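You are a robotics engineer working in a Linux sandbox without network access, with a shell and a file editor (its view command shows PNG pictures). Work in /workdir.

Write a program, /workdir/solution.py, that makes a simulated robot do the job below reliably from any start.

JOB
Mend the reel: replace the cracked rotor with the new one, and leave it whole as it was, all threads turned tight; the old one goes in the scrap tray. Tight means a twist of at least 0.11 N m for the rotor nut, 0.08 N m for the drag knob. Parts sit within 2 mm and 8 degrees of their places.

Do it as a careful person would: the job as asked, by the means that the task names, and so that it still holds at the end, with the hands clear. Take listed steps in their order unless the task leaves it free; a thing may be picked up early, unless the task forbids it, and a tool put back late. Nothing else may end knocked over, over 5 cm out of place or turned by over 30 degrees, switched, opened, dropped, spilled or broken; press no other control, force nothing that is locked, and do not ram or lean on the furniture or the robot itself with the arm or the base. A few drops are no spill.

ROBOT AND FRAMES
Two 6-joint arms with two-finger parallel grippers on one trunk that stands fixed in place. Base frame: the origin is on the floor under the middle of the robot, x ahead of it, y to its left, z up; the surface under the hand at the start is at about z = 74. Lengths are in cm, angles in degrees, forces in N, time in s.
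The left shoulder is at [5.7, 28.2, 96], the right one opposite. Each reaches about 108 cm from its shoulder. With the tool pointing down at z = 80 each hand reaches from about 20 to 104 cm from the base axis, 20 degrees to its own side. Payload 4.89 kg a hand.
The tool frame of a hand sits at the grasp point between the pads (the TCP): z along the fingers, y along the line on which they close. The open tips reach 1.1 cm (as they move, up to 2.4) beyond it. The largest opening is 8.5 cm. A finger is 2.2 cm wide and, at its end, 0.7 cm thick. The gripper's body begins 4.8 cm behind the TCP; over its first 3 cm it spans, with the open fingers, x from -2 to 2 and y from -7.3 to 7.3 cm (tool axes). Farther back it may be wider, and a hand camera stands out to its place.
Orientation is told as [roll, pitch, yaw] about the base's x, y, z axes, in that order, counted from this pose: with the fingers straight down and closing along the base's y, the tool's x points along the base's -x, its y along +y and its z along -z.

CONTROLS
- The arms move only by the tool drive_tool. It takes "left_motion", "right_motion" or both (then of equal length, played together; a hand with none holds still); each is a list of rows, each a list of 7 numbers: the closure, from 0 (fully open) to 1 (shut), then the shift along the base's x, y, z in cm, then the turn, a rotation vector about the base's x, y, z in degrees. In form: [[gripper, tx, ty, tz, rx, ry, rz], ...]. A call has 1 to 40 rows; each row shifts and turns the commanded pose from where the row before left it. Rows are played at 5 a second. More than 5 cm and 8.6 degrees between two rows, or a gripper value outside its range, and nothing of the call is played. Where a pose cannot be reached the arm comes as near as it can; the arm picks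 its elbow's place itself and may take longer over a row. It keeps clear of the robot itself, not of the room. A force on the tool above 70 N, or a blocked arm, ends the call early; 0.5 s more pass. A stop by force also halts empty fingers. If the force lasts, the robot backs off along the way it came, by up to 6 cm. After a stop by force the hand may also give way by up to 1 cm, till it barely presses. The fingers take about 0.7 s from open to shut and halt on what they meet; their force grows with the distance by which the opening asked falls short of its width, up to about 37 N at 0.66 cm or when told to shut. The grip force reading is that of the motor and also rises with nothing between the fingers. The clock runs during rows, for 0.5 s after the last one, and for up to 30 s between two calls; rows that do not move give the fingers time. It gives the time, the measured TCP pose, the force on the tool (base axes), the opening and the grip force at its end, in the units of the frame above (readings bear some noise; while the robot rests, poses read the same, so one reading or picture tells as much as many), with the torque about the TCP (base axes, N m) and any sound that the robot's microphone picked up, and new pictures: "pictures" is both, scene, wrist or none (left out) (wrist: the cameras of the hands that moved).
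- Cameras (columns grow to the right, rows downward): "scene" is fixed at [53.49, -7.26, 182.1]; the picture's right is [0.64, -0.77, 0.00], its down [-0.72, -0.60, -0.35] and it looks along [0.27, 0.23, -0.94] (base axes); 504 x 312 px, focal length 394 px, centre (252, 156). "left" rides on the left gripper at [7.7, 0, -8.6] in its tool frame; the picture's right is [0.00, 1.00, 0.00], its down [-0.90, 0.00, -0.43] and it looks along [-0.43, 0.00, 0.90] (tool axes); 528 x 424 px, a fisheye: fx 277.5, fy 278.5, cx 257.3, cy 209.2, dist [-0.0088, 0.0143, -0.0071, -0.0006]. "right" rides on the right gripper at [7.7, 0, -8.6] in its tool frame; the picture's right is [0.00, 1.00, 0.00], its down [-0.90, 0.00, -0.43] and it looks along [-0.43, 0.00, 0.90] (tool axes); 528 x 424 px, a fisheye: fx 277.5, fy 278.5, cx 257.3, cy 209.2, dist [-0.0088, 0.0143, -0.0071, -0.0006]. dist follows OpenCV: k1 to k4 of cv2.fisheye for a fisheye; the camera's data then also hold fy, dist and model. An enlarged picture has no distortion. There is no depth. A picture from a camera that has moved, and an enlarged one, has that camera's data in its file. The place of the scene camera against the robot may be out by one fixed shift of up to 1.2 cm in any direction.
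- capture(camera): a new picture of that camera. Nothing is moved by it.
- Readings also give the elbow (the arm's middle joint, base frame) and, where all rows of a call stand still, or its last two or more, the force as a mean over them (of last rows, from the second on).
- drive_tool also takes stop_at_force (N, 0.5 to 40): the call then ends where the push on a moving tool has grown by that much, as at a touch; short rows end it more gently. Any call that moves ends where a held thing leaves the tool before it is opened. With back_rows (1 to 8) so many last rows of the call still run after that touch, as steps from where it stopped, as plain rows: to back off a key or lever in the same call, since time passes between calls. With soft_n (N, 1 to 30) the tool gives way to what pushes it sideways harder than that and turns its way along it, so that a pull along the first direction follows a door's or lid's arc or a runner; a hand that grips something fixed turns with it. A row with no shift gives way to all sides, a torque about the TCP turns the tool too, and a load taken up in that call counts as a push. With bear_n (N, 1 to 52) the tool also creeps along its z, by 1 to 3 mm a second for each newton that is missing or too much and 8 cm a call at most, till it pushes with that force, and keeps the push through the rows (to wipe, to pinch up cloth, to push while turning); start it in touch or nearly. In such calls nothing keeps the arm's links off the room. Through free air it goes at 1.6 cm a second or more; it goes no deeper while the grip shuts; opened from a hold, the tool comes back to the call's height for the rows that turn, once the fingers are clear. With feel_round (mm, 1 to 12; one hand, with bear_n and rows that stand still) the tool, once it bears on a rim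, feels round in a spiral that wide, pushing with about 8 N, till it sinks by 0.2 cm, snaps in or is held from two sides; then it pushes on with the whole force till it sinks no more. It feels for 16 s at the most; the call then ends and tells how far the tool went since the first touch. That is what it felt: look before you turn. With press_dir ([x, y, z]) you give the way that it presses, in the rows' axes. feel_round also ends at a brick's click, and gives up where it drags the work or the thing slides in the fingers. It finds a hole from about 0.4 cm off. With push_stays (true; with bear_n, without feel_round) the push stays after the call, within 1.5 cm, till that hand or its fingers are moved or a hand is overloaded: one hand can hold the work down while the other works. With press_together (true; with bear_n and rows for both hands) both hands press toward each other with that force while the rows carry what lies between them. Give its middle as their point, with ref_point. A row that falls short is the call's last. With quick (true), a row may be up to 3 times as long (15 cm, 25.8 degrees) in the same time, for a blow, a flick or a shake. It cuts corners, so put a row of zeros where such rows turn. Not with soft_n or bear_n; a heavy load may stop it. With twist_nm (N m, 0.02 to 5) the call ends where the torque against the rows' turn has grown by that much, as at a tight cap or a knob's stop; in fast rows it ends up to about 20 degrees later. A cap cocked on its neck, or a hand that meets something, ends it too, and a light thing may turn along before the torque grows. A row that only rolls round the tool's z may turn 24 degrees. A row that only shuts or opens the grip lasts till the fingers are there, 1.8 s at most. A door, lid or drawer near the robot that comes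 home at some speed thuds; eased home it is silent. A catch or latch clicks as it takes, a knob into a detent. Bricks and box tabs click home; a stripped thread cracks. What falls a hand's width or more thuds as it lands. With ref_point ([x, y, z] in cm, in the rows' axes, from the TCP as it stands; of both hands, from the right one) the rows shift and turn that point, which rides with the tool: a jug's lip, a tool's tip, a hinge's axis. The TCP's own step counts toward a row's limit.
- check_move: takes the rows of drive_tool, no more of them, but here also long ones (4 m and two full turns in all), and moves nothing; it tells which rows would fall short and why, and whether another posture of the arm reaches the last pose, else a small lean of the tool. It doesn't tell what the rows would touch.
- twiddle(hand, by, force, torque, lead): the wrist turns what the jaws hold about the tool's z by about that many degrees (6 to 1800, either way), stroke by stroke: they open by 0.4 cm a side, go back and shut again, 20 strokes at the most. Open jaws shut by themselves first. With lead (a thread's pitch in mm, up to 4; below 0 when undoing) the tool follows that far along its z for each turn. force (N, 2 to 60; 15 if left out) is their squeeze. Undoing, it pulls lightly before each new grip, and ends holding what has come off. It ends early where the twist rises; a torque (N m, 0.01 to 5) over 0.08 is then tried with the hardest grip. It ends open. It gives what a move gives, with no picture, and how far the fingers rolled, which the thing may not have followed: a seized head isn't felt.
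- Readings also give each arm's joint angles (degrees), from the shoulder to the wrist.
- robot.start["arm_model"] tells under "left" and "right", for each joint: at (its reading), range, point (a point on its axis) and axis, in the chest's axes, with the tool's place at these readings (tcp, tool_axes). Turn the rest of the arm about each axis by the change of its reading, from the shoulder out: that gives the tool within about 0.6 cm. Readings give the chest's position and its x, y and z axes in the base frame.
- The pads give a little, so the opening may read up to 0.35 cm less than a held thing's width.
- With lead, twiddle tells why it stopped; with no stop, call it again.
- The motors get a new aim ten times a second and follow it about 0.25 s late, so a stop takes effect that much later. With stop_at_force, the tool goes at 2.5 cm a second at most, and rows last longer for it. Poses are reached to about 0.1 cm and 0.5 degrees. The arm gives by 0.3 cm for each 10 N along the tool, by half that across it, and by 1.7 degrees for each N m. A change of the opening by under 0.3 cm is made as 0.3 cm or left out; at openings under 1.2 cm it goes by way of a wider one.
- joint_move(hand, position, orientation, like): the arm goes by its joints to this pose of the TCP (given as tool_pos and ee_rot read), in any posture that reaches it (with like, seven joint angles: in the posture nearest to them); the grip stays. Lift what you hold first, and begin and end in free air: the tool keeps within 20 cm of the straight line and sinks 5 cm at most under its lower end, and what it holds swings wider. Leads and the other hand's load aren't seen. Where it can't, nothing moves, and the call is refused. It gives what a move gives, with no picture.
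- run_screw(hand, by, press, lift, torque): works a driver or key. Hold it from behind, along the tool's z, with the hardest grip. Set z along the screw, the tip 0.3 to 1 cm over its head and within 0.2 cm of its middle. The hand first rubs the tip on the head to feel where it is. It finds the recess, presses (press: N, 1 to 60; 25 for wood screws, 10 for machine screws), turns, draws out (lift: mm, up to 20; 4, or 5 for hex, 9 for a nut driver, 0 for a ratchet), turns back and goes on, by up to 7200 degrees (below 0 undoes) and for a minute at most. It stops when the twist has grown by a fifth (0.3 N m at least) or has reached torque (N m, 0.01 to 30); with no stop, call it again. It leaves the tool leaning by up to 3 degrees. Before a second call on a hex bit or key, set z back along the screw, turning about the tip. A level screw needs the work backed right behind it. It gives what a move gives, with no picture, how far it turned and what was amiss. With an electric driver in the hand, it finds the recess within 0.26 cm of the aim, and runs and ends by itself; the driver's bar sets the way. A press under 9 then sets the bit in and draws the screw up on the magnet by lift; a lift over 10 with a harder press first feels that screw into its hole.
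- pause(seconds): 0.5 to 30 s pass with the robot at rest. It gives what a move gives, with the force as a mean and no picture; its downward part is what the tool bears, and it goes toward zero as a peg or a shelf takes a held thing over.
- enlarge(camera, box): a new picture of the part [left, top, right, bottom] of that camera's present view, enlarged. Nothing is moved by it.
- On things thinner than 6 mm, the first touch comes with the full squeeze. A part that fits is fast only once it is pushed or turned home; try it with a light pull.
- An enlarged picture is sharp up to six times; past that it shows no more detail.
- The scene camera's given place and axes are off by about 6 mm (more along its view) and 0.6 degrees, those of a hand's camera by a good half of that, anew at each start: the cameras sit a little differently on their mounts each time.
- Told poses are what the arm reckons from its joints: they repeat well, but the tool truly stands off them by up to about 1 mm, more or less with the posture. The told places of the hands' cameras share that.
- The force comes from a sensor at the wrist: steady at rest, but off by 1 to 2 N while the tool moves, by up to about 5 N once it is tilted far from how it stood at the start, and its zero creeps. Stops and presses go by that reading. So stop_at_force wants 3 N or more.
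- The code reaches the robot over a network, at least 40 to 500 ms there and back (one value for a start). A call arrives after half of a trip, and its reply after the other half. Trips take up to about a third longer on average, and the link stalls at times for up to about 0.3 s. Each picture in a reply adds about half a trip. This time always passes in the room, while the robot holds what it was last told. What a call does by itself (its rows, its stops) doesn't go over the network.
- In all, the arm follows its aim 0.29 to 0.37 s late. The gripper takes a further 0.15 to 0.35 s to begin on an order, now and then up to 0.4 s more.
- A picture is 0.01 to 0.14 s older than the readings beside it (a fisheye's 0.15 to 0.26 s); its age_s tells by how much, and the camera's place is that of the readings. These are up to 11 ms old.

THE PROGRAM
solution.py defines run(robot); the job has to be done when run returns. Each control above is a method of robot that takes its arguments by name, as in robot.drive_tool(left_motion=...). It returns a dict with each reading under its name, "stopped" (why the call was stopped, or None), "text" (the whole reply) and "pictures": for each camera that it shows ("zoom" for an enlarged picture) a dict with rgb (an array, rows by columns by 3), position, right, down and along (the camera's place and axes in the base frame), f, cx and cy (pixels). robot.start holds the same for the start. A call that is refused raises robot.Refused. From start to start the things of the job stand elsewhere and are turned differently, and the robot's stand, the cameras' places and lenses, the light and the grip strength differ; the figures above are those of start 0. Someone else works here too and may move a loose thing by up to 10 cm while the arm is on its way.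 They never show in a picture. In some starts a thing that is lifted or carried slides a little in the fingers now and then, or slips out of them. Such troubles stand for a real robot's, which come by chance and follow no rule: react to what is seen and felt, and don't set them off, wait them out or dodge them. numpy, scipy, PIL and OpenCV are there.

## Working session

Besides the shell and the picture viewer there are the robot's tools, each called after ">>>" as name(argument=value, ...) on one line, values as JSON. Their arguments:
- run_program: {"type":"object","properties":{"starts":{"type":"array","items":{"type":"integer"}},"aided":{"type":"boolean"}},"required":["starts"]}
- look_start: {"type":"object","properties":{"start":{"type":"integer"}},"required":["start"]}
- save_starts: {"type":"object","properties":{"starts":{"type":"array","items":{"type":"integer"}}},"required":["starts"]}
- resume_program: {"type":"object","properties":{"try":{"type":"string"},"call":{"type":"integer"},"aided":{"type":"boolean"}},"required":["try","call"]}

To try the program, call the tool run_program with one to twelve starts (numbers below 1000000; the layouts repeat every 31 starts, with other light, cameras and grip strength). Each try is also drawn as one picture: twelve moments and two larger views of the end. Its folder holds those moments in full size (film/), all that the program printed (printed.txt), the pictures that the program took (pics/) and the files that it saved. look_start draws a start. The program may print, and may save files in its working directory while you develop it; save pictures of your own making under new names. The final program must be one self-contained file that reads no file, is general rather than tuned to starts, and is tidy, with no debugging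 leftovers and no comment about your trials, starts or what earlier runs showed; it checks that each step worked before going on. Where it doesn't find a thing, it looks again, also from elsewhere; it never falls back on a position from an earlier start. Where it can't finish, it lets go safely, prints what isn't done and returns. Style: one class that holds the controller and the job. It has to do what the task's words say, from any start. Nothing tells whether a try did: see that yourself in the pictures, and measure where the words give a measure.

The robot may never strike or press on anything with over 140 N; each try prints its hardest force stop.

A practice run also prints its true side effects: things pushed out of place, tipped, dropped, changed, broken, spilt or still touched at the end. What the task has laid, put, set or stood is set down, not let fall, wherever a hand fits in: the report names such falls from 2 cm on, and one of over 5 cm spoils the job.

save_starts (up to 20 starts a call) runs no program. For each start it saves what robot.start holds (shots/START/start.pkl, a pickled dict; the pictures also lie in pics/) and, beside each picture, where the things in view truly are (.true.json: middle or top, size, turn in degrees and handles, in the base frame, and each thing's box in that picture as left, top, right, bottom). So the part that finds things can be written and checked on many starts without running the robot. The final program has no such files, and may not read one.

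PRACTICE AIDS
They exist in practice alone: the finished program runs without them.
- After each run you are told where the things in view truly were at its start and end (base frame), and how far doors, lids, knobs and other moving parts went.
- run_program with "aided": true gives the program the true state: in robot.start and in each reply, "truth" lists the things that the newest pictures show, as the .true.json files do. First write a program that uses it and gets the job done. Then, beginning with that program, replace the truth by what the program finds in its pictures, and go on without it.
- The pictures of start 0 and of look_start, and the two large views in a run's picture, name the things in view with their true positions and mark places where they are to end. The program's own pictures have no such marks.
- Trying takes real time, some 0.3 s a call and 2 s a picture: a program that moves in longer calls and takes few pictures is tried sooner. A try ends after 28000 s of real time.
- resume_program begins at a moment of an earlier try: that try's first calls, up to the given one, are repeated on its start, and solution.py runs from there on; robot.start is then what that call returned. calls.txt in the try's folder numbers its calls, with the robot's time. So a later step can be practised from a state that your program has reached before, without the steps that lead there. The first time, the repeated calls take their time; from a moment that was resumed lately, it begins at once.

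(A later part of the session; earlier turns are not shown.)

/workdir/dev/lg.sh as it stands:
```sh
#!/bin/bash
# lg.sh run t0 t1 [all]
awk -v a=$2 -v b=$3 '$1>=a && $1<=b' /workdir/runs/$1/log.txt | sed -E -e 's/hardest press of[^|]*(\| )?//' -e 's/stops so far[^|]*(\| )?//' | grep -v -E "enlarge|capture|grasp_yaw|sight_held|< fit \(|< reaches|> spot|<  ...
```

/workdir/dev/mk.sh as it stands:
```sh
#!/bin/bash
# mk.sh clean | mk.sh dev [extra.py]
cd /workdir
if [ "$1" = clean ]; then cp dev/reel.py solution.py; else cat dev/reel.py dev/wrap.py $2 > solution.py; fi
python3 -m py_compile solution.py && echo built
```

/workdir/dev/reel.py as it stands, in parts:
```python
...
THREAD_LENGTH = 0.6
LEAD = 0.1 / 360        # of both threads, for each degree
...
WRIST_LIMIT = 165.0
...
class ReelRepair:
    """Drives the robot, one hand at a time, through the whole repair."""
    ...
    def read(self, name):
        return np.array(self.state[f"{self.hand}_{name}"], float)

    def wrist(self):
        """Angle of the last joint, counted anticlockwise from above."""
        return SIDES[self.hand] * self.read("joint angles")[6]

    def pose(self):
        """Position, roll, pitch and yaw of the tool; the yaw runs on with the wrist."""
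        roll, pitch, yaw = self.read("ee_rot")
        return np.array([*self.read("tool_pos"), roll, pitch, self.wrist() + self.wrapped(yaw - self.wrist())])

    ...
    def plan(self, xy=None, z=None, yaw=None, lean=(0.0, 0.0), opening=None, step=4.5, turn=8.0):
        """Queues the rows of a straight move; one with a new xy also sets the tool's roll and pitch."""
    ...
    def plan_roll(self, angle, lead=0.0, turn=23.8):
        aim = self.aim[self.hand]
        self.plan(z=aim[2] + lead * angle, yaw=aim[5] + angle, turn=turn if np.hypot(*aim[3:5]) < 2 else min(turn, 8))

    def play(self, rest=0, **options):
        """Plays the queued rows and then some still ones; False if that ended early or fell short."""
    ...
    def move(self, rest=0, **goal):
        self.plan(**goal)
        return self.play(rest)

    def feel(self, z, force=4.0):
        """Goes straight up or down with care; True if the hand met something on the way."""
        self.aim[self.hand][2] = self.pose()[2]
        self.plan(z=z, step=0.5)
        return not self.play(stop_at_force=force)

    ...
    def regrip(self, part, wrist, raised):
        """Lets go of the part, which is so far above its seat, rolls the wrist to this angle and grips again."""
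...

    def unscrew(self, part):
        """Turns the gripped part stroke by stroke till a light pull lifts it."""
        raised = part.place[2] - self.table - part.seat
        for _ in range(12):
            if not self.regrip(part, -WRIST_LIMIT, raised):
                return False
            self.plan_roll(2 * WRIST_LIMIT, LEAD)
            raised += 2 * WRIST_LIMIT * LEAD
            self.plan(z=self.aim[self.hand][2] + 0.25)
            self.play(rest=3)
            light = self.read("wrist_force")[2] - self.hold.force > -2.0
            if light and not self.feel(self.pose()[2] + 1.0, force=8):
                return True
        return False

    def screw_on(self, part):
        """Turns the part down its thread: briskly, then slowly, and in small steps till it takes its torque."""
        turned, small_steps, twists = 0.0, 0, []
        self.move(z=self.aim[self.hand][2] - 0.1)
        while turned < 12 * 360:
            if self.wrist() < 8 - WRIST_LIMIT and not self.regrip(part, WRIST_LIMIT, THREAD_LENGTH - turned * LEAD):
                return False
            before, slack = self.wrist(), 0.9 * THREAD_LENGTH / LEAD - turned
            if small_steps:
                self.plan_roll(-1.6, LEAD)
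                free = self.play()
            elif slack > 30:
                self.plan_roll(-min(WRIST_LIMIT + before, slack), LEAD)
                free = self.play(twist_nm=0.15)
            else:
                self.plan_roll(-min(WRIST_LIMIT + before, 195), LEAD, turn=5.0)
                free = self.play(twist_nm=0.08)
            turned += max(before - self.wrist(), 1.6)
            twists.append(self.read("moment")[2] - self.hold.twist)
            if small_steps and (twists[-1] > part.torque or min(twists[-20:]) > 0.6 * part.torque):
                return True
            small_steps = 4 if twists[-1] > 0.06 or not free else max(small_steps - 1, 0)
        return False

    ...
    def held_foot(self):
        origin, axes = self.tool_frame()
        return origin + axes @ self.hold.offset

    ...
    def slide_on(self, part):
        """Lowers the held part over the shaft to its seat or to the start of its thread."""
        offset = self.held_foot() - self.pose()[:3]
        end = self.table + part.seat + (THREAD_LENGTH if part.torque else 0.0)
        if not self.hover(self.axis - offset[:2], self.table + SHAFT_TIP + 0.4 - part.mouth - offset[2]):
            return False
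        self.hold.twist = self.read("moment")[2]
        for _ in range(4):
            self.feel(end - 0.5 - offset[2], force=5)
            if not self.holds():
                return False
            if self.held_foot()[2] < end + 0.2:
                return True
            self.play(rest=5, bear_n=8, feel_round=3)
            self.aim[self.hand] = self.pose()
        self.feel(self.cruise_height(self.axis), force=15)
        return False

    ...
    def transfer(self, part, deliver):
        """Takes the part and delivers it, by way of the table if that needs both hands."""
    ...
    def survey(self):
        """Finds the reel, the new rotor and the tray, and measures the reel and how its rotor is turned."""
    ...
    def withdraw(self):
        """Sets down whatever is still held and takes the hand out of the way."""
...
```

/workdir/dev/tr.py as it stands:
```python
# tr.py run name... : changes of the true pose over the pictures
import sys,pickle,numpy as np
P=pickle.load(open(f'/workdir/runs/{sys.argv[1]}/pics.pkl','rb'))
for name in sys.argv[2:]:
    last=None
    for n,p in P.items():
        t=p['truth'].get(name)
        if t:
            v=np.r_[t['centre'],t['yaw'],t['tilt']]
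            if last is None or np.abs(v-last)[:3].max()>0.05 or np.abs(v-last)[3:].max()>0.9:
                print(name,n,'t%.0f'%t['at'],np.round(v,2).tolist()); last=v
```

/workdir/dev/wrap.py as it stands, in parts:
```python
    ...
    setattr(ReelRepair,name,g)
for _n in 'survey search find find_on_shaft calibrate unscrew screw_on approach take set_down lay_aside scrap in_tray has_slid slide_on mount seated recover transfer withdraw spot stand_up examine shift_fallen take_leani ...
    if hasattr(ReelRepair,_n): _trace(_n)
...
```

>>> run_program(starts=[155,156,157,158,160,162,163,165,167,169,171,173], aided=true)

```text
start 155: the program ran to its end; ended at 752 s after 366 calls; force stops 0; side effects: none; picture: runs/022_start155/film.png
truly, at the start (base frame, cm): rotor middle [88.2, 21.9, 77.1], turned 13.0 degrees; spool middle [82.0, 15.0, 89.2], turned -90.0 degrees; drag knob middle [82.0, 15.0, 93.7], turned -90.0 degrees; cracked rotor middle [80.7, 15.0, 86.3], turned -90.0 degrees; scrap top [89.0, -13.4, 74.4], turned -119.0 degrees
truly, at the end (base frame, cm): rotor middle [80.7, 15.1, 86.3], turned -92.0 degrees; spool middle [82.0, 15.0, 89.2], turned -90.0 degrees; drag knob middle [82.0, 15.0, 93.7], turned -178.0 degrees; cracked rotor middle [89.2, -13.3, 77.5], turned -178.0 degrees; scrap top [89.0, -13.4, 74.4], turned -119.0 degrees
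The reel is mended.
sim time 752.1 calls 366

start 156: the program ran to its end; ended at 982 s after 440 calls; force stops 0; side effects: none; picture: runs/022_start156/film.png
truly, at the start (base frame, cm): rotor middle [79.3, 48.2, 77.1], turned 159.0 degrees; spool middle [82.0, 15.0, 89.2], turned -90.0 degrees; drag knob middle [82.0, 15.0, 93.7], turned -90.0 degrees; cracked rotor middle [80.7, 15.0, 86.3], turned -90.0 degrees; scrap top [81.2, -18.8, 74.4], turned -123.0 degrees
truly, at the end (base frame, cm): rotor middle [80.7, 15.0, 86.3], turned -91.0 degrees; spool middle [82.0, 15.0, 89.2], turned -90.0 degrees; drag knob middle [82.0, 15.0, 93.7], turned -177.0 degrees; cracked rotor middle [81.3, -18.9, 77.5], turned -2.0 degrees; scrap top [81.2, -18.8, 74.4], turned -123.0 degrees
The reel is mended.
sim time 981.7 calls 440

start 157: the program ran to its end; ended at 808 s after 363 calls; force stops 0; side effects: none; picture: runs/022_start157/film.png
truly, at the start (base frame, cm): rotor middle [88.0, 20.9, 77.1], turned -132.0 degrees; spool middle [82.0, 5.0, 89.2], turned -90.0 degrees; drag knob middle [82.0, 5.0, 93.7], turned -90.0 degrees; cracked rotor middle [80.7, 5.0, 86.3], turned -90.0 degrees; scrap top [75.2, -15.4, 74.4], turned -104.0 degrees
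truly, at the end (base frame, cm): rotor middle [80.8, 5.0, 86.3], turned -92.0 degrees; spool middle [82.0, 5.0, 89.2], turned -90.0 degrees; drag knob middle [82.0, 5.0, 93.7], turned -174.0 degrees; cracked rotor middle [75.3, -15.6, 77.5], turned 0.0 degrees; scrap top [75.2, -15.4, 74.4], turned -104.0 degrees
The reel is mended.
sim time 808.3 calls 363

start 158: the program ran to its end; ended at 1052 s after 450 calls; force stops 0; side effects: none; picture: runs/022_start158/film.png
truly, at the start (base frame, cm): rotor middle [85.1, 26.4, 77.1], turned 82.0 degrees; spool middle [82.0, -5.0, 89.2], turned -90.0 degrees; drag knob middle [82.0, -5.0, 93.7], turned -90.0 degrees; cracked rotor middle [80.7, -5.0, 86.3], turned -90.0 degrees; scrap top [83.1, -25.9, 74.4], turned -114.0 degrees
truly, at the end (base frame, cm): rotor middle [80.8, -5.0, 86.3], turned -92.0 degrees; spool spacer middle [82.0, -5.0, 89.9], turned -90.0 degrees; spool middle [82.0, -5.1, 89.2], turned -144.0 degrees; rotor nut middle [82.0, -5.0, 87.7], turned -173.0 degrees; drag knob middle [82.0, -5.0, 93.7], turned -43.0 degrees; cracked rotor middle [83.0, -25.9, 77.5], turned -178.0 degrees; scrap top [83.1, -25.9, 74.4], turned -114.0 degrees
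The reel is mended.
sim time 1051.8 calls 450

start 160: the program ran to its end; ended at 866 s after 437 calls; force stops 0; side effects: none; picture: runs/022_start160/film.png
truly, at the start (base frame, cm): rotor middle [86.2, 30.4, 77.1], turned -24.0 degrees; spool middle [82.0, -5.0, 89.2], turned -90.0 degrees; drag knob middle [82.0, -5.0, 93.7], turned -90.0 degrees; cracked rotor middle [80.7, -5.0, 86.3], turned -90.0 degrees; scrap top [64.0, -24.7, 74.4], turned -114.0 degrees; scrap tray middle [64.0, -24.7, 75.5], turned -114.0 degrees
truly, at the end (base frame, cm): rotor middle [80.7, -5.0, 86.3], turned -89.0 degrees; spool middle [82.0, -5.0, 89.2], turned -90.0 degrees; drag knob middle [82.0, -5.0, 93.7], turned 172.0 degrees; cracked rotor middle [64.0, -24.7, 77.5], turned -1.0 degrees; scrap top [64.0, -24.7, 74.4], turned -114.0 degrees; scrap tray middle [64.0, -24.7, 75.5], turned -114.0 degrees
The reel is mended.
sim time 865.9 calls 437

start 162: the program ran to its end; ended at 818 s after 416 calls; force stops 0; side effects: none; picture: runs/022_start162/film.png
truly, at the start (base frame, cm): rotor middle [77.4, 12.7, 77.1], turned -19.0 degrees; spool middle [82.0, -5.0, 89.2], turned -90.0 degrees; drag knob middle [82.0, -5.0, 93.7], turned -90.0 degrees; cracked rotor middle [80.7, -5.0, 86.3], turned -90.0 degrees; scrap top [66.4, -26.7, 74.4], turned -56.0 degrees
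truly, at the end (base frame, cm): rotor middle [80.8, -5.1, 86.3], turned -88.0 degrees; click wheel middle [82.0, -5.0, 89.0], turned -90.0 degrees; spool spacer middle [82.0, -5.1, 89.9], turned -91.0 degrees; spool middle [82.0, -5.1, 89.2], turned -90.0 degrees; rotor nut middle [82.0, -5.0, 87.7], turned -72.0 degrees; drag knob middle [82.0, -5.0, 93.7], turned 125.0 degrees; cracked rotor middle [66.2, -26.7, 77.5], turned -175.0 degrees; scrap top [66.4, -26.7, 74.4], turned -56.0 degrees; scrap tray middle [66.4, -26.7, 75.5], turned -56.0 degrees
The reel is mended.
sim time 817.8 calls 416

start 163: the program ran to its end; ended at 919 s after 436 calls; force stops 0; side effects: none; picture: runs/022_start163/film.png
truly, at the start (base frame, cm): rotor middle [70.5, 26.2, 77.1], turned -163.0 degrees; spool middle [87.0, 15.0, 89.2], turned -90.0 degrees; drag knob middle [87.0, 15.0, 93.7], turned -90.0 degrees; cracked rotor middle [85.7, 15.0, 86.3], turned -90.0 degrees; scrap top [80.3, -4.6, 74.4], turned -53.0 degrees
truly, at the end (base frame, cm): rotor middle [85.7, 14.9, 86.3], turned -90.0 degrees; spool middle [87.0, 15.0, 89.2], turned -83.0 degrees; drag knob middle [87.0, 15.0, 93.7], turned -179.0 degrees; cracked rotor middle [80.2, -4.6, 77.5], turned -9.0 degrees; scrap top [80.3, -4.6, 74.4], turned -53.0 degrees
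The reel is mended.
sim time 918.9 calls 436

start 165: the program ran to its end; ended at 768 s after 387 calls; force stops 0; side effects: none; picture: runs/022_start165/film.png
truly, at the start (base frame, cm): rotor middle [64.7, 21.8, 77.1], turned 79.0 degrees; spool middle [82.0, 5.0, 89.2], turned -90.0 degrees; drag knob middle [82.0, 5.0, 93.7], turned -90.0 degrees; cracked rotor middle [80.7, 5.0, 86.3], turned -90.0 degrees; scrap top [76.5, -26.3, 74.4], turned -110.0 degrees
truly, at the end (base frame, cm): rotor middle [80.8, 5.0, 86.3], turned -91.0 degrees; spool middle [82.0, 5.0, 89.2], turned -90.0 degrees; drag knob middle [82.0, 5.0, 93.7], turned 179.0 degrees; cracked rotor middle [76.5, -26.3, 77.5], turned -179.0 degrees; scrap top [76.5, -26.3, 74.4], turned -110.0 degrees
The reel is mended.
sim time 767.7 calls 387

start 167: the program ran to its end; ended at 745 s after 365 calls; force stops 0; side effects: none; picture: runs/022_start167/film.png
truly, at the start (base frame, cm): rotor middle [71.3, 0.8, 77.1], turned 110.0 degrees; spool middle [82.0, 5.0, 89.2], turned -90.0 degrees; drag knob middle [82.0, 5.0, 93.7], turned -90.0 degrees; cracked rotor middle [80.7, 5.0, 86.3], turned -90.0 degrees; scrap top [73.0, -21.4, 74.4], turned -125.0 degrees
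truly, at the end (base frame, cm): rotor middle [80.7, 4.9, 86.3], turned -91.0 degrees; spool middle [82.0, 4.9, 89.2], turned -90.0 degrees; drag knob middle [82.0, 5.0, 93.7], turned -166.0 degrees; cracked rotor middle [73.2, -21.3, 77.5], turned 0.0 degrees; scrap top [73.0, -21.4, 74.4], turned -125.0 degrees
The reel is mended.
sim time 744.5 calls 365

start 169: the program ran to its end; ended at 747 s after 385 calls; force stops 0; side effects: none; picture: runs/022_start169/film.png
truly, at the start (base frame, cm): rotor middle [80.8, 17.2, 77.1], turned -148.0 degrees; spool middle [82.0, -5.0, 89.2], turned -90.0 degrees; drag knob middle [82.0, -5.0, 93.7], turned -90.0 degrees; cracked rotor middle [80.7, -5.0, 86.3], turned -90.0 degrees; scrap top [75.1, -35.7, 74.4], turned -76.0 degrees
truly, at the end (base frame, cm): rotor middle [80.8, -5.0, 86.3], turned -92.0 degrees; click wheel middle [82.0, -5.0, 89.0], turned -90.0 degrees; spool spacer middle [82.0, -5.0, 89.9], turned -90.0 degrees; spool middle [81.9, -5.0, 89.2], turned -90.0 degrees; rotor nut middle [82.0, -5.0, 87.7], turned -71.0 degrees; drag knob middle [82.0, -5.0, 93.7], turned -174.0 degrees; cracked rotor middle [75.2, -35.7, 77.5], turned -174.0 degrees; scrap top [75.1, -35.7, 74.4], turned -76.0 degrees
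The reel is mended.
sim time 747.2 calls 385

start 171: the program ran to its end; ended at 813 s after 387 calls; force stops 0; side effects: none; picture: runs/022_start171/film.png
truly, at the start (base frame, cm): rotor middle [76.6, 23.1, 77.1], turned -87.0 degrees; spool middle [82.0, 5.0, 89.2], turned -90.0 degrees; drag knob middle [82.0, 5.0, 93.7], turned -90.0 degrees; cracked rotor middle [80.7, 5.0, 86.3], turned -90.0 degrees; scrap top [85.4, -24.1, 74.4], turned -71.0 degrees
truly, at the end (base frame, cm): rotor middle [80.8, 5.0, 86.3], turned -90.0 degrees; spool middle [82.0, 5.0, 89.2], turned -90.0 degrees; drag knob middle [82.0, 5.0, 93.7], turned -177.0 degrees; cracked rotor middle [85.5, -24.2, 77.5], turned -174.0 degrees; scrap top [85.4, -24.1, 74.4], turned -71.0 degrees
The reel is mended.
sim time 812.8 calls 387

start 173: the program ran to its end; ended at 1035 s after 534 calls; force stops 0; side effects: rl knob on the floor; picture: runs/022_start173/film.png
truly, at the start (base frame, cm): rotor middle [85.9, 21.8, 77.1], turned -82.0 degrees; spool middle [82.0, 10.0, 89.2], turned -90.0 degrees; drag knob middle [82.0, 10.0, 93.7], turned -90.0 degrees; cracked rotor middle [80.7, 10.0, 86.3], turned -90.0 degrees; scrap top [75.0, -14.7, 74.4], turned -87.0 degrees
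truly, at the end (base frame, cm): rotor middle [80.7, 9.9, 86.3], turned -89.0 degrees; spool middle [82.0, 10.0, 89.2], turned -88.0 degrees; cracked rotor middle [74.0, -14.8, 77.5], turned 0.0 degrees; scrap top [75.0, -14.7, 74.4], turned -87.0 degrees
Stopped: the drag knob can't be found. Not done: fit the drag knob.
sim time 1034.5 calls 534
```

```bash
cd /workdir; for r in runs/022_*; do echo "== $r"; grep -E "held thing left|thud|> recover|< has_slid .*True" $r/log.txt | sed -E -e 's/hardest press of[^|]*(\| )?//' -e 's/stops so far[^|]*(\| )?//' -e 's/ e\[[^]]*\] r\[[^]]*\] F\[[^]]*\] Mz[-0-9.]+//' -e 's/ +/ /g' | cut -c1-190; done
```

```text
== runs/022_start155
== runs/022_start156
 317.1 #108 l n13 {'stop_at_force': 10} p[81.89, 14.89, 94.43] w0.59 g43.9 stopped in row 7 (left hand): the held thing left the tool; the commanded pose is now the measured one
 317.1 > recover (rotor nut) 
 379.1 #135 l n23 {'stop_at_force': 10} p[81.96, 14.83, 91.29] w0.59 g44.1 stopped in row 6 (left hand): the held thing left the tool; the commanded pose is now the measured one
 379.1 > recover (cracked rotor) 
 550.1 #230 l n2 p[65.57, 24.84, 84.66] w0.0 g31.6 stopped in row 2 (left hand): the held thing left the tool; the commanded pose is now the measured one
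 550.1 > recover (rotor nut) 
 591.1 > recover (rotor nut) 
== runs/022_start157
== runs/022_start158
 162.2 #59 r n10 p[60.8, -15.98, 88.24] w4.37 g0.1 stopped in row 10 (right hand): the held thing left the tool; the commanded pose is now the measured one
 162.2 > recover (spool) 
 916.7 < has_slid -> True 
 916.7 > recover (drag knob) 
== runs/022_start160
 192.0 #83 r n12 p[61.8, 0.24, 87.86] w0.0 g26.6 heard: thud | stopped in row 9 (right hand): the held thing left the tool; the commanded pose is now the measured one
 192.0 > recover (click wheel) 
 626.2 #295 r n2 p[55.03, 0.64, 84.55] w0.0 g26.7 stopped in row 2 (right hand): the held thing left the tool; the commanded pose is now the measured one
 626.2 > recover (click wheel) 
== runs/022_start162
 124.9 > recover (drag knob) 
 369.9 > recover (new rotor) 
 488.9 < has_slid -> True 
 488.9 > recover (rotor nut) 
== runs/022_start163
 175.6 #70 l n12 p[71.16, 11.43, 93.24] w0.0 g30.8 heard: thud | stopped in row 6 (left hand): the held thing left the tool; the commanded pose is now the measured one
 175.6 > recover (spool spacer) 
 717.5 > recover (spool spacer) 
== runs/022_start165
 632.8 > recover (drag knob) 
== runs/022_start167
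== runs/022_start169
 431.8 < has_slid -> True 
 431.8 > recover (rotor nut) 
== runs/022_start171
 439.2 > recover (new rotor) 
== runs/022_start173
 362.4 > recover (cracked rotor) 
 415.6 #175 r n2 p[46.48, -4.83, 87.57] w2.96 g1.6 stopped in row 2 (right hand): the held thing left the tool; the commanded pose is now the measured one
 415.6 > recover (cracked rotor) 
 771.5 #384 l n17 p[81.97, 10.02, 95.4] w0.54 g31.9 heard: thud, thud, thud
 774.3 > recover (drag knob) 
```

```bash
cd /workdir && N=40 W=190 dev/lg.sh 022_start173 745 790 all; echo; N=30 W=190 dev/lg.sh 022_start173 345 420
```

```text
 746.9 #371 l n9 sf4.0 p[62.0,10.03,76.51] e[0.02,-0.01,0.08] r[-0.1,-0.2,0.0] F[0.0,-0.4,0.8] w5.03 g0.2 
 748.5 #372 l n2 p[62.0,10.03,76.52] e[0.02,-0.01,0.09] r[-0.1,-0.2,0.0] F[0.0,0.1,1.0] w3.81 g31.7 
 750.2 #374 l n3 sf10 p[61.99,10.05,77.5] e[0.01,0.01,-0.02] r[-0.1,-0.2,0.0] F[0.0,-0.3,-0.3] w3.81 g31.9 
 750.2 < take -> True {offset=[-0.03,-0.02,2.49],width=3.80,hang=2.40,force=0.80,turn=124.90}
 750.2 > mount (drag knob) 
 751.4 #375 l n2 p[61.98,10.06,84.38] e[-0.0,0.02,-0.05] r[-0.1,-0.1,0.0] F[0.3,-0.3,-0.8] w3.81 g31.8 
 755.4 #376 l n16 p[82.01,10.01,97.94] e[0.01,-0.02,-0.09] r[0.0,-0.2,125.0] F[-0.1,-0.3,0.0] w3.81 g31.1 
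 757.0 #377 l n3 p[82.0,10.0,97.94] e[-0.0,-0.03,-0.09] r[0.0,-0.2,151.7] F[-0.4,0.2,0.1] w3.71 g31.2 
 757.0 > has_slid (drag knob) 
 757.0 < has_slid -> False 
 757.0 > slide_on (drag knob) 
 758.4 #379 l n1 p[82.0,10.0,96.58] e[-0.03,0.0,-0.04] r[0.0,-0.2,151.7] F[-0.4,-0.5,0.6] w3.71 g32.0 
 759.6 #380 l n2 p[82.11,9.94,96.27] e[0.08,-0.06,-0.05] r[0.0,-0.2,151.7] F[-0.2,-0.3,0.3] w3.71 g32.1 
 761.2 #381 l n3 sf5 p[82.13,9.98,95.72] e[0.1,-0.02,0.6] r[0.0,0.1,151.7] F[0.2,-0.7,-0.1] w3.84 g31.9 stop 3  FORCE
 761.2 < slide_on -> True 
 761.2 > screw_on (drag knob) 
 762.2 #382 l n1 p[82.14,9.99,95.6] e[0.01,0.01,-0.02] r[0.0,0.1,151.7] F[0.1,-0.6,0.2] w3.84 g31.1 
 765.7 #383 l n14 {'twist_nm': 0.15} p[82.11,9.99,95.49] e[-0.02,0.01,-0.04] r[-0.3,-0.1,-178.6] F[-0.2,-0.5,0.3] w3.84 g31.6 
 771.5 #384 l n17 p[81.97,10.02,95.4] e[-0.03,-0.01,-0.04] r[-0.1,-0.2,151.4] F[-0.8,-0.6,0.6] w0.54 g31.9 heard: thud,thud,thud
 771.5 < screw_on -> False 
 773.1 #385 l n1 p[81.98,10.02,95.41] e[-0.02,-0.01,0.01] r[-0.1,-0.2,151.4] F[-0.2,-0.1,0.5] w5.03 g0.1 
 774.3 #386 l n2 p[81.92,10.09,98.01] e[-0.08,0.06,-0.02] r[-0.1,-0.2,151.4] F[0.2,0.2,0.6] w5.03 g0.0 
 774.3 < mount -> False 
 774.3 > recover (drag knob) 
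 775.3 #387 l n1 p[81.92,10.08,98.0] e[-0.08,0.05,-0.03] r[-0.1,-0.2,151.4] F[0.1,0.1,0.4] w5.03 g0.1 
 776.3 #388 l n1 p[81.92,10.08,98.01] e[-0.08,0.05,-0.02] r[-0.1,-0.2,151.4] F[-0.1,0.1,0.6] w5.03 g0.1 
 776.3 > find_on_shaft (drag knob) 
 781.5 #389 l n22 p[81.94,10.06,98.01] e[-0.06,0.03,-0.02] r[-0.2,-0.3,-0.2] F[0.4,0.1,0.1] w8.53 g0.0 
 781.5 < find_on_shaft -> False 
 781.5 > stand_up (drag knob) 
 781.5 > find (drag knob,None) 
 781.5 < suspects (drag knob) -> ((0.32,[73.75,-15.25]),(0.28,[94.75,29.25]),(0.23,[87.5,16.0])) 
 786.0 #396 l n8 p[67.94,25.0,110.03] e[-0.06,0.0,0.0] r[-0.1,-15.3,-0.3] F[1.2,-0.1,0.1] w8.53 g0.1 
 786.0 < suspects (drag knob) -> ((0.20,[86.75,6.5]),(0.17,[78.75,13.75]),(0.17,[74.75,-15.5])) 
 789.8 #401 l n8 p[63.9,1.95,107.94] e[-0.1,-0.05,-0.09] r[0.0,-15.2,-0.3] F[0.5,-0.2,-0.1] w8.53 g0.1 
 789.8 < suspects (drag knob) -> ((0.36,[95.5,27.5]),(0.33,[75.0,-14.5]),(0.25,[95.5,23.5])) 

 357.5 < calibrate -> [52.99,-8.25,74.03] [0.06,0.01,-0.16,0.0,0.23,-0.3]
 357.5 < bail_heading ([52.99,-8.25,74.03]) -> -90.50 T rotor [87.19,21.98] z74.0 hd188.0 tilt0 T cracked rotor [53.0,-8.3] z74.0 hd270.0 tilt0
 362.4 < approach -> False 
 362.4 < take -> False {offset=[-0.01,0.01,5.58],width=4.20,hang=5.60,force=0.60,turn=270.10}
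 362.4 > recover (cracked rotor) 
 365.2 > stand_up (cracked rotor) 
 365.2 > find (cracked rotor,None) 
 366.8 < suspects (cracked rotor) -> ((0.90,[46.25,-5.0])) 
 366.8 > examine (cracked rotor,[46.38,-4.82,74.03]) 
 375.1 < suspects (cracked rotor) -> ((0.96,[46.5,-5.0])) 
 383.6 < fit_lying ((pic,pic),cracked rotor,[46.5,-5.0]) -> ([46.35,-4.81,74.13],tilt2,0.35) 
 383.6 < stands_out (cracked rotor,[46.35,-4.81,74.13],tilt2) -> 0.41 
 383.6 < stands_out (cracked rotor,[46.35,-4.81,74.13],tilt2) -> 0.34 
 383.6 < stands_out (cracked rotor,[46.35,-4.81,74.13],tilt2) -> 0.28 
 383.6 < examine -> ([46.42,-4.91,74.03],[-88.57,0.0,0.0]) T [46.4,-6.2,77.1] tilt0 yaw0.0 at383.6
 383.6 < find -> ([46.42,-4.91,74.03],[-88.57,0.0,0.0]) 
 383.6 < stand_up -> None 
 383.6 < recover -> None 
 396.4 > take (cracked rotor) 
 396.4 > approach (cracked rotor) 
 400.2 < bail_heading ([46.42,-4.84,74.03]) -> -89.00 T rotor [87.19,21.98] z74.0 hd188.0 tilt0 T cracked rotor [46.4,-4.9] z74.0 hd270.0 tilt0
 404.7 < approach -> True 
 412.2 < bail_heading ([46.44,-4.89,74.03],-89.00,14) -> -89.00 T rotor [87.19,21.98] z74.0 hd188.0 tilt0 T cracked rotor [46.4,-4.9] z74.0 hd270.0 tilt0
 414.3 < take -> True {offset=[0.07,0.02,5.64],width=4.20,hang=5.60,force=0.20,turn=-88.90}
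 414.3 > scrap (cracked rotor) 
 415.6 #175 r n2 p[46.48,-4.83,87.57] e[0.03,0.01,-0.06] r[0.2,-0.4,-0.1] F[0.4,0.1,-0.2] w2.96 g1.6 stop 2  LEFT
 415.6 < scrap -> False 
 415.6 > recover (cracked rotor) 
 418.4 > stand_up (cracked rotor) 
 418.4 > find (cracked rotor,None) 
```

```bash
cd /workdir && grep -E "#37[38] |< fit \(pic,drag knob" runs/022_start173/log.txt | awk '$1>745 && $1<760' | cut -c1-190; for r in runs/022_*; do echo -n "${r:14} "; grep -A7 "> slide_on (drag knob" $r/log.txt | grep -E "#" | sed -E -e 's/.* p\[([^]]*)\].*F\[[^,]*,[^,]*, ([^]]*)\] Mz([-0-9.]+) w([0-9.]+).*/[\1] F\2 w\4;/' | tr -d '\n' | cut -c1-230; echo; done; grep "< survey" runs/022_start173/log.txt
```

```text
 748.5   #373 enlarge [188, 212, 313, 338] pic95
 748.5   < fit (pic,drag knob,[61.98, 10.04, 74.03],0.60)  -> ([62.03, 10.01, 74.03],0.42)   TRUE drag knob [61.9, 10.0] z74.0 hd302.0 tilt0 cpu0.1
 757.0    #378 enlarge [187, 213, 312, 338] pic96
 757.0    < fit (pic,drag knob,[81.98, 10.03, 95.45],0.60)  -> ([81.98, 10.01, 95.45],0.48)   TRUE drag knob [82.0, 10.0] z95.4 hd101.0 tilt0 cpu0.1
155 [82.08, 15.04, 96.44] F-0.1 w3.8;[81.97, 14.97, 96.22] F-0.1 w3.8;[81.98, 15.03, 95.45] F1.7 w3.8;[81.98, 15.03, 95.45] F3.4 w3.8;[81.98, 15.01, 95.38] F2.9 w3.8;

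156 [81.94, 14.82, 96.59] F0.9 w3.81;[81.94, 14.82, 96.14] F1.0 w3.81;[81.98, 14.88, 95.51] F1.3 w3.81;[81.98, 14.88, 95.51] F3.3 w3.81;[81.99, 14.89, 95.43] F5.3 w3.81;

157 [82.02, 4.95, 96.61] F-0.1 w3.77;[82.08, 5.07, 96.18] F-0.1 w3.77;[82.02, 4.97, 95.59] F1.0 w3.72;[82.02, 4.98, 95.59] F2.4 w3.72;[82.01, 5.02, 95.48] F3.3 w3.72;

158 [81.97, -5.13, 96.6] F-0.2 w3.72;[82.05, -5.12, 96.37] F0.6 w3.72;[82.06, -5.07, 95.68] F0.2 w3.67;[82.06, -5.07, 95.68] F1.7 w3.67;[82.03, -5.05, 95.59] F3.0 w3.67;

160 [82.02, -5.06, 96.53] F-0.1 w3.75;[82.07, -4.96, 96.21] F0.5 w3.75;[82.04, -5.02, 95.54] F0.1 w3.75;[82.04, -5.02, 95.54] F1.8 w3.75;[82.01, -5.03, 95.45] F3.4 w3.75;

162 [82.04, -5.13, 96.44] F0.1 w3.76;[81.97, -5.09, 96.27] F0.4 w3.76;[81.95, -5.03, 95.45] F1.6 w3.76;[81.95, -5.04, 95.46] F3.1 w3.76;[82.0, -5.06, 95.37] F4.0 w3.76;

163 [86.98, 14.89, 96.48] F-0.4 w3.8;[86.97, 14.89, 96.26] F-0.1 w3.8;[86.98, 14.98, 95.52] F0.9 w3.8;[86.98, 14.98, 95.52] F2.3 w3.8;[86.96, 14.99, 95.41] F3.0 w3.8;

165 [81.95, 4.97, 96.6] F0.6 w3.8;[82.03, 5.02, 96.27] F0.4 w3.8;[81.98, 4.93, 95.64] F0.5 w3.8;[81.99, 4.94, 95.64] F2.1 w3.8;[81.99, 4.92, 95.52] F3.0 w3.8;

167 [81.92, 5.0, 96.58] F1.3 w3.73;[82.02, 5.02, 96.17] F1.2 w3.73;[82.05, 4.97, 95.5] F2.0 w3.67;[82.05, 4.97, 95.5] F3.0 w3.67;[82.06, 5.0, 95.42] F6.2 w3.67;

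169 [82.02, -4.97, 96.43] F-0.5 w3.81;[82.02, -4.98, 96.18] F-1.1 w3.81;[82.04, -5.07, 95.4] F0.1 w3.75;[82.04, -5.06, 95.4] F1.4 w3.75;[82.05, -5.03, 95.29] F2.0 w3.75;

171 [81.99, 4.98, 96.53] F0.5 w3.76;[82.0, 5.07, 96.19] F0.4 w3.76;[81.97, 5.02, 95.55] F1.0 w3.76;[81.97, 5.02, 95.54] F2.1 w3.76;[81.97, 4.96, 95.42] F3.6 w3.76;

173 [82.0, 10.0, 96.58] F0.6 w3.71;[82.11, 9.94, 96.27] F0.3 w3.71;[82.13, 9.98, 95.72] F-0.1 w3.84;[82.14, 9.99, 95.6] F0.2 w3.84;[82.11, 9.99, 95.49] F0.3 w3.84;

  33.2 < survey   -> None table 74.03 axis [82.0, 10.03] tray [76.25, -16.25, 3.0] worker left
```

```bash
cd /workdir && N=14 W=170 dev/lg.sh 022_start156 572 592; echo; N=12 W=170 dev/lg.sh 022_start162 117 125; echo; N=8 W=170 dev/lg.sh 022_start162 355 370; echo;  N=8 W=170 dev/lg.sh 022_start163 705 718; echo; N=8 W=170 dev/lg.sh 022_start165 620 633; echo; N=8 W=170 dev/lg.sh 022_start171 425 440; python3 dev/tr.py 022_start163 "spool spacer"|tail -5;  python3 dev/tr.py 022_start165 "drag knob"; python3 dev/tr.py 022_start171 rotor | head -3; python3 dev/tr.py 022_start162 rotor "drag knob"| head -12
```

```text
 581.0 < approach -> True 
 591.1 < take -> False {offset=[0.02,-0.02,2.55],width=2.40,hang=2.55,force=1.40,turn=124.60}
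 591.1 > recover (rotor nut) 

 117.3 < take -> True {offset=[-0.02,-0.08,2.41],width=3.80,hang=2.40,force=1.00,turn=-0.00}
 117.3 > lay_aside (drag knob) 
 117.3 < free_spot (drag knob,{'right'}) -> [62.0,-5.0] 
 120.5 > set_down (drag knob,[62.0,-5.0],73.94) 
 124.9 #49 r n16 sf4.0 p[62.05,-5.0,77.67] e[0.05,0.0,2.12] r[0.1,0.0,125.0] F[-1.3,-0.4,6.5] w1.72 g4.2 stop 14  FORCE
 124.9 < set_down -> False 
 124.9 < lay_aside -> False 
 124.9 > recover (drag knob) 

 365.6 < calibrate -> [77.77,13.91,74.0] [-0.02,-0.07,0.33,0.18,0.15,-0.07]
 365.6 < bail_heading ([77.77,13.91,74.0]) -> -108.50 T rotor [77.82,13.93] z74.0 hd251.0 tilt0 T cracked rotor [66.31,-28.0] z74.4 hd95.0 tilt0
 369.9 < approach -> False 
 369.9 < take -> False {offset=[0.08,-0.04,5.51],width=4.20,hang=5.60,force=0.80,turn=-269.00}
 369.9 > recover (new rotor) 

 708.9 < approach -> True 
 717.5 < take -> False {offset=[-0.02,-0.03,2.5],width=2.30,hang=2.52,force=0.10,turn=-0.30,twist=0.00}
 717.5 > recover (spool spacer) 

 621.4 #310 l n5 {'bear_n': 8,'feel_round': 3} p[81.89,4.93,92.39] e[-0.15,0.01,-2.63] r[0.0,-0.4,0.3] F[0.9,-1.2,0.8] w5.43 g33.8 the left tool went since the first touc
 622.6 #311 l n2 sf5 p[81.89,4.93,92.39] e[0.0,0.0,0.54] r[0.0,-0.4,0.3] F[0.3,-1.0,0.7] w5.43 g34.1 stop 2  FORCE
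 622.6 < slide_on -> True 
 625.2 > seated (spool) 
 625.2 > find_on_shaft (spool) 
 626.3 < find_on_shaft -> True 
 626.3 < seated -> True 
 626.3 < mount -> True 

 432.5 #184 l n23 sf5 p[82.07,4.99,88.9] e[0.04,-0.05,0.55] r[0.0,0.0,-91.3] F[-0.7,0.5,1.3] w4.16 g33.8 stop 23  FORCE
 432.5 < slide_on -> True 
 435.6 > seated (new rotor) 
 435.6 > find_on_shaft (new rotor) 
 439.2 < bail_heading ([82.01,4.98,83.22]) -> -176.50 T rotor [82.1,4.97] z83.2 hd183.0 tilt0 T cracked rotor [85.64,-25.49] z74.4 hd96.0 tilt0
 439.2 < find_on_shaft -> True 
 439.2 < seated -> False 
 439.2 < mount -> False 
spool spacer 26 t291 [57.2, 6.7, 74.5, 130.0, 0.0]
spool spacer 74 t722 [62.7, 7.6, 74.5, 131.0, 0.0]
spool spacer 83 t750 [62.7, 7.5, 74.5, 132.0, 0.0]
spool spacer 84 t758 [87.1, 14.9, 95.9, 51.0, 0.0]
spool spacer 85 t769 [87.0, 15.0, 89.9, 51.0, 0.0]
drag knob 1 t5 [82.0, 5.0, 93.7, -90.0, 0.0]
drag knob 14 t130 [62.0, 5.0, 75.2, 37.0, 0.0]
drag knob 71 t633 [56.9, 2.4, 75.2, 31.0, 0.0]
drag knob 82 t671 [82.1, 4.9, 96.7, -180.0, 0.0]
drag knob 83 t762 [82.0, 5.0, 93.7, 179.0, 0.0]
rotor 1 t5 [76.6, 23.1, 77.1, -87.0, 0.0]
rotor 39 t417 [76.7, 23.1, 77.1, -87.0, 0.0]
rotor 41 t424 [80.7, 5.0, 97.3, -91.0, 0.0]
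rotor 1 t5 [77.4, 12.7, 77.1, -19.0, 0.0]
rotor 38 t370 [84.5, 7.9, 77.1, -13.0, 0.0]
rotor 51 t433 [53.9, 12.7, 77.1, -1.0, 0.0]
rotor 57 t452 [80.8, -5.0, 97.3, -91.0, 0.0]
rotor 58 t466 [80.8, -5.0, 86.3, -91.0, 0.0]
rotor 70 t609 [80.8, -5.1, 86.3, -88.0, 0.0]
drag knob 1 t5 [82.0, -5.0, 93.7, -90.0, 0.0]
drag knob 14 t131 [61.4, -5.6, 75.2, -55.0, 0.0]
drag knob 94 t720 [82.0, -5.1, 96.7, 128.0, 0.0]
drag knob 95 t812 [82.0, -5.0, 93.7, 125.0, 0.0]
```

```bash
cd /workdir && for r in runs/022_start15{5,7} runs/022_start169; do for p in "drag knob" "rotor nut"; do echo -n "${r:14} $p: "; awk "/> unscrew \($p/,/< unscrew/" $r/log.txt | grep "#" | sed -E -e 's/.* p\[[^,]*,[^,]*, ([^]]*)\].*F\[[^,]*,[^,]*, ([^]]*)\] Mz([-0-9.]+) w([0-9.]+).*/\1 F\2;/' | awk 'NR%2==0 || NR>13' | tr '\n' ' '; echo;  echo -n "    on: "; awk "/> screw_on \($p/,/< screw_on/" $r/log.txt | grep "#" | sed -E -e 's/.* p\[[^,]*,[^,]*, ([^]]*)\].*F\[[^,]*,[^,]*, ([^]]*)\] Mz([-0-9.]+) w([0-9.]+).*/\1 F\2 M\3;/' | tr '\n' ' '; echo; done; done
```

```text
155 drag knob: 95.03 F-5.7; 95.07 F-9.1; 95.22 F-5.5; 95.23 F-8.5; 95.4 F-8.5; 95.45 F-8.5; 95.87 F-0.8; 96.82 F-0.5; 
    on: 95.45 F3.4 M0.04; 95.38 F2.9 M0.03; 95.35 F0.6 M0.01; 95.24 F3.1 M0.04; 95.25 F0.9 M0.01; 95.17 F3.0 M0.05; 95.14 F0.7 M0.0; 95.05 F3.6 M0.03; 95.07 F0.4 M0.03; 94.99 F3.1 M0.04; 94.99 F1.2 M0.03; 94.88 F2.2 M0.03; 94.87 F3.3 M0.02; 94.85 F-0.6 M0.01; 94.82 F0.8 M-0.07; 94.82 F0.1 M0.12; 94.82 F0.5 M0.14; 94.82 F-0.1 M0.13; 94.82 F0.6 M0.15; 94.82 F0.4 M0.14; 94.82 F0.3 M0.15; 94.82 F0.0 M0.17; 94.82 F0.8 M0.15; 94.82 F1.0 M0.16; 94.82 F0.3 M0.17; 94.82 F1.2 M0.48; 
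155 rotor nut: 89.86 F-5.8; 89.93 F-8.0; 90.06 F-5.5; 90.14 F-5.4; 90.24 F-8.2; 90.31 F-8.5; 90.68 F-0.3; 91.69 F-0.1; 
    on: 90.34 F2.4 M0.05; 90.25 F3.6 M0.04; 90.2 F0.1 M0.04; 90.11 F3.2 M0.01; 90.08 F-0.7 M0.03; 89.99 F3.1 M0.03; 90.01 F0.0 M0.02; 89.91 F2.6 M0.03; 89.89 F1.0 M0.01; 89.81 F2.8 M0.05; 89.82 F0.8 M0.03; 89.72 F2.9 M0.03; 89.71 F1.0 M0.04; 89.68 F0.4 M0.01; 89.65 F-0.5 M-0.11; 89.65 F0.1 M0.13; 89.65 F-0.3 M0.13; 89.65 F0.1 M0.17; 89.65 F-0.5 M0.17; 89.65 F0.3 M0.18; 89.65 F-0.2 M0.19; 89.65 F0.1 M0.19; 89.65 F0.4 M0.21; 89.65 F0.8 M0.22; 89.65 F-0.2 M0.19; 89.65 F0.7 M0.2; 89.65 F0.4 M0.28; 89.65 F-0.2 M0.36; 
157 drag knob: 95.08 F-8.9; 95.25 F-9.3; 95.27 F-8.4; 95.37 F-6.8; 95.5 F-8.9; 95.6 F-9.3; 95.93 F-0.7; 96.91 F-0.5; 
    on: 95.59 F2.4 M0.01; 95.48 F3.3 M0.04; 95.45 F0.2 M-0.01; 95.37 F0.7 M0.02; 95.39 F0.0 M-0.01; 95.27 F2.2 M0.02; 95.22 F0.2 M-0.01; 95.13 F1.4 M0.02; 95.14 F0.5 M-0.02; 95.04 F-0.1 M0.03; 95.14 F-0.3 M-0.02; 95.06 F1.7 M0.01; 95.05 F1.9 M0.01; 94.94 F-0.3 M-0.01; 94.89 F0.1 M-0.09; 94.89 F0.2 M0.09; 94.89 F0.5 M0.1; 94.89 F0.3 M0.11; 94.89 F-0.1 M0.11; 94.89 F-0.1 M0.11; 94.89 F-0.8 M0.14; 94.89 F-0.3 M0.15; 94.89 F0.3 M0.16; 94.87 F0.3 M0.14; 94.87 F-0.4 M0.13; 94.87 F0.1 M0.33; 
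157 rotor nut: 89.88 F-5.7; 90.06 F-6.3; 90.24 F-5.0; 90.25 F-5.9; 90.36 F-4.8; 90.4 F-9.2; 90.81 F-1.7; 91.81 F-1.1; 
    on: 90.51 F2.5 M-0.02; 90.4 F4.8 M0.03; 90.26 F0.3 M0.0; 90.17 F-0.3 M0.01; 90.26 F0.0 M0.01; 90.14 F2.8 M0.03; 90.11 F-0.1 M0.03; 90.03 F2.6 M0.02; 89.98 F-0.6 M0.03; 89.88 F2.7 M0.03; 89.97 F1.1 M0.03; 89.89 F2.8 M0.04; 89.88 F2.6 M0.03; 89.78 F0.0 M0.02; 89.73 F-0.2 M-0.12; 89.73 F0.0 M0.13; 89.73 F-0.4 M0.13; 89.73 F-0.1 M0.14; 89.73 F0.0 M0.16; 89.73 F0.5 M0.18; 89.72 F-0.4 M0.18; 89.72 F0.1 M0.19; 89.72 F-0.4 M0.19; 89.72 F0.2 M0.15; 89.72 F-0.4 M0.2; 89.72 F0.1 M0.2; 89.72 F0.3 M0.3; 
169 drag knob: 94.96 F-7.9; 95.18 F-7.9; 95.18 F-3.9; 95.31 F-8.5; 95.46 F-8.2; 95.53 F-8.3; 95.85 F-0.4; 96.9 F-0.1; 
    on: 95.4 F1.4 M0.0; 95.29 F2.0 M0.02; 95.38 F-0.6 M-0.04; 95.3 F1.3 M0.03; 95.35 F0.0 M-0.03; 95.25 F1.6 M0.04; 95.15 F-0.7 M-0.02; 95.05 F0.8 M0.01; 95.18 F0.7 M-0.01; 95.09 F1.0 M0.02; 94.95 F-0.7 M-0.03; 94.86 F0.4 M0.01; 94.86 F0.8 M0.0; 94.98 F-0.1 M-0.03; 94.94 F-1.1 M-0.07; 94.94 F-1.1 M0.08; 94.94 F-0.9 M0.12; 94.94 F-0.8 M0.1; 94.94 F-0.8 M0.13; 94.94 F-0.6 M0.12; 94.94 F-1.1 M0.13; 94.94 F-1.1 M0.12; 94.94 F-1.0 M0.13; 94.94 F-0.9 M0.13; 94.94 F-0.9 M0.14; 94.94 F-1.4 M0.14; 94.94 F-1.2 M0.27; 
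169 rotor nut: 89.9 F-8.1; 90.02 F-8.6; 90.09 F-8.2; 90.14 F-5.9; 90.3 F-8.4; 90.36 F-6.5; 90.74 F-0.7; 91.77 F-0.5; 
    on: 90.39 F1.9 M0.03; 90.29 F2.4 M0.05; 90.21 F-0.3 M0.0; 90.12 F0.0 M0.0; 90.14 F-0.1 M0.0; 90.06 F0.2 M0.01; 90.11 F0.1 M0.04; 90.01 F2.0 M0.03; 89.89 F0.3 M0.02; 89.8 F0.0 M0.03; 89.88 F0.1 M0.02; 89.8 F0.0 M0.03; 89.79 F-0.5 M0.03; 89.81 F0.0 M-0.01; 89.75 F-0.9 M-0.12; 89.74 F-0.6 M0.11; 89.74 F-0.7 M0.11; 89.74 F-1.1 M0.14; 89.74 F-0.9 M0.13; 89.74 F-0.5 M0.16; 89.74 F-0.5 M0.17; 89.74 F-1.0 M0.2; 89.74 F-0.8 M0.18; 89.74 F-0.5 M0.18; 89.74 F-0.7 M0.19; 89.74 F-0.7 M0.16; 89.74 F-0.5 M0.28; 
```

```bash
cd /workdir && grep -h -o "heard: [a-z, ]*" runs/0{1,2}*/log.txt | sed 's/heard: //' | tr ',' '\n' | tr -d ' ' | sort | uniq -c; python3 - <<'E'
s=open('dev/reel.py').read()
old=s[s.index("    def unscrew(self, part):"):s.index("            before, slack = self.wrist(), 0.9 * THREAD_LENGTH / LEAD - turned")]
new='''    def lifts_off(self):
        """Whether a light pull lifts the gripped part off its thread."""
        self.plan(z=self.aim[self.hand][2] + 0.25)
        self.play(rest=3)
        light = self.read("wrist_force")[2] - self.hold.force > -2.0
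        return light and not self.feel(self.pose()[2] + 1.0, force=8)

    def unscrew(self, part):
        """Turns the gripped part stroke by stroke till it comes off."""
        raised = part.place[2] - self.table - part.seat
        for _ in range(12):
            if not self.regrip(part, -WRIST_LIMIT, raised):
                return False
            self.plan_roll(2 * WRIST_LIMIT, LEAD)
            raised += 2 * WRIST_LIMIT * LEAD
            if self.lifts_off():
                return True
        return False

    def start_thread(self):
        """Gives the held part its first stroke; True if the thread has caught, so that the fingers may open."""
        self.move(z=self.aim[self.hand][2] - 0.1)
        self.plan_roll(-WRIST_LIMIT - self.wrist(), LEAD)
        self.play(twist_nm=0.15)
        self.plan(z=self.aim[self.hand][2] + 0.1)
        return not self.lifts_off()

    def screw_on(self, part):
        """Turns the part down its thread: briskly, then slowly, and in small steps till it takes its torque."""
        turned, small_steps, twists = WRIST_LIMIT - self.wrist(), 0, []
        while turned < 12 * 360:
            spent = not twists or self.wrist() < 8 - WRIST_LIMIT
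            if spent and not self.regrip(part, WRIST_LIMIT, THREAD_LENGTH - turned * LEAD):
                return False
'''
s=s.replace(old,new)
old='''            if self.held_foot()[2] < end + 0.2:
                return True
            self.play(rest=5, bear_n=8, feel_round=3)
'''
new='''            if self.held_foot()[2] < end + 0.2:
                if not part.torque or self.start_thread():
                    return True
                break
            self.play(rest=5, bear_n=8, feel_round=3)
'''
assert old in s; s=s.replace(old,new)
s=s.replace('"""Lowers the held part over the shaft to its seat or to the start of its thread."""','"""Lowers the held part over the shaft to its seat or onto its thread; lifts it off again if that fails."""')
open('dev/reel.py','w').write(s)
E
sed -i 's/unscrew screw_on approach/unscrew start_thread screw_on approach/' dev/wrap.py; for r in runs/0{19,20,22}_*; do awk '/> screw_on/{p=$0} /#/{l=$0} /< screw_on/{print l}' $r/log.txt | sed -E 's/.*Mz([-0-9.]+).*/\1/' | tr '\n' ' '; done
```

```text
    219 thud
0.32 0.46 0.33 0.52 0.32 0.3 0.34 0.29 0.47 0.29 0.35 0.34 0.4 0.39 0.66 0.33 0.37 0.36 0.66 0.3 0.63 0.25 0.33 0.35 0.39 0.29 0.45 0.31 0.36 0.31 0.46 0.38 0.35 0.26 0.27 0.24 0.36 0.48 0.27 0.4 0.3 0.33 0.35 0.59 0.28 0.66 0.29 0.26 0.4 0.6 0.32 0.45 0.29 0.45 0.28 0.27 0.27 0.24 0.26 -0.01 
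```

```bash
cd /workdir && cat > dev/x9.py <<'E'
def MAIN(job):
    P=job.robot; rng=np.random.default_rng(int(abs(P.start['left_tool_pos'][0])*1000)); so=ReelRepair.slide_on; first=[True]
    def s(self,part):
        if first[0]:
            first[0]=False; a=rng.uniform(0,6.28); r=rng.uniform(0.12,0.4); print('offset %.2f dir %.0f'%(r,np.degrees(a)))
            self.hold.offset=self.hold.offset+r*np.array([np.cos(a),np.sin(a),0])
        r=so(self,part); print('slide_on',r); return r
    ReelRepair.slide_on=s
    job.survey(); knob=job.stack[0]
    job.transfer(knob,job.mount); print('done'); job.withdraw()
E
dev/mk.sh dev dev/x9.py
```

```text
built
```

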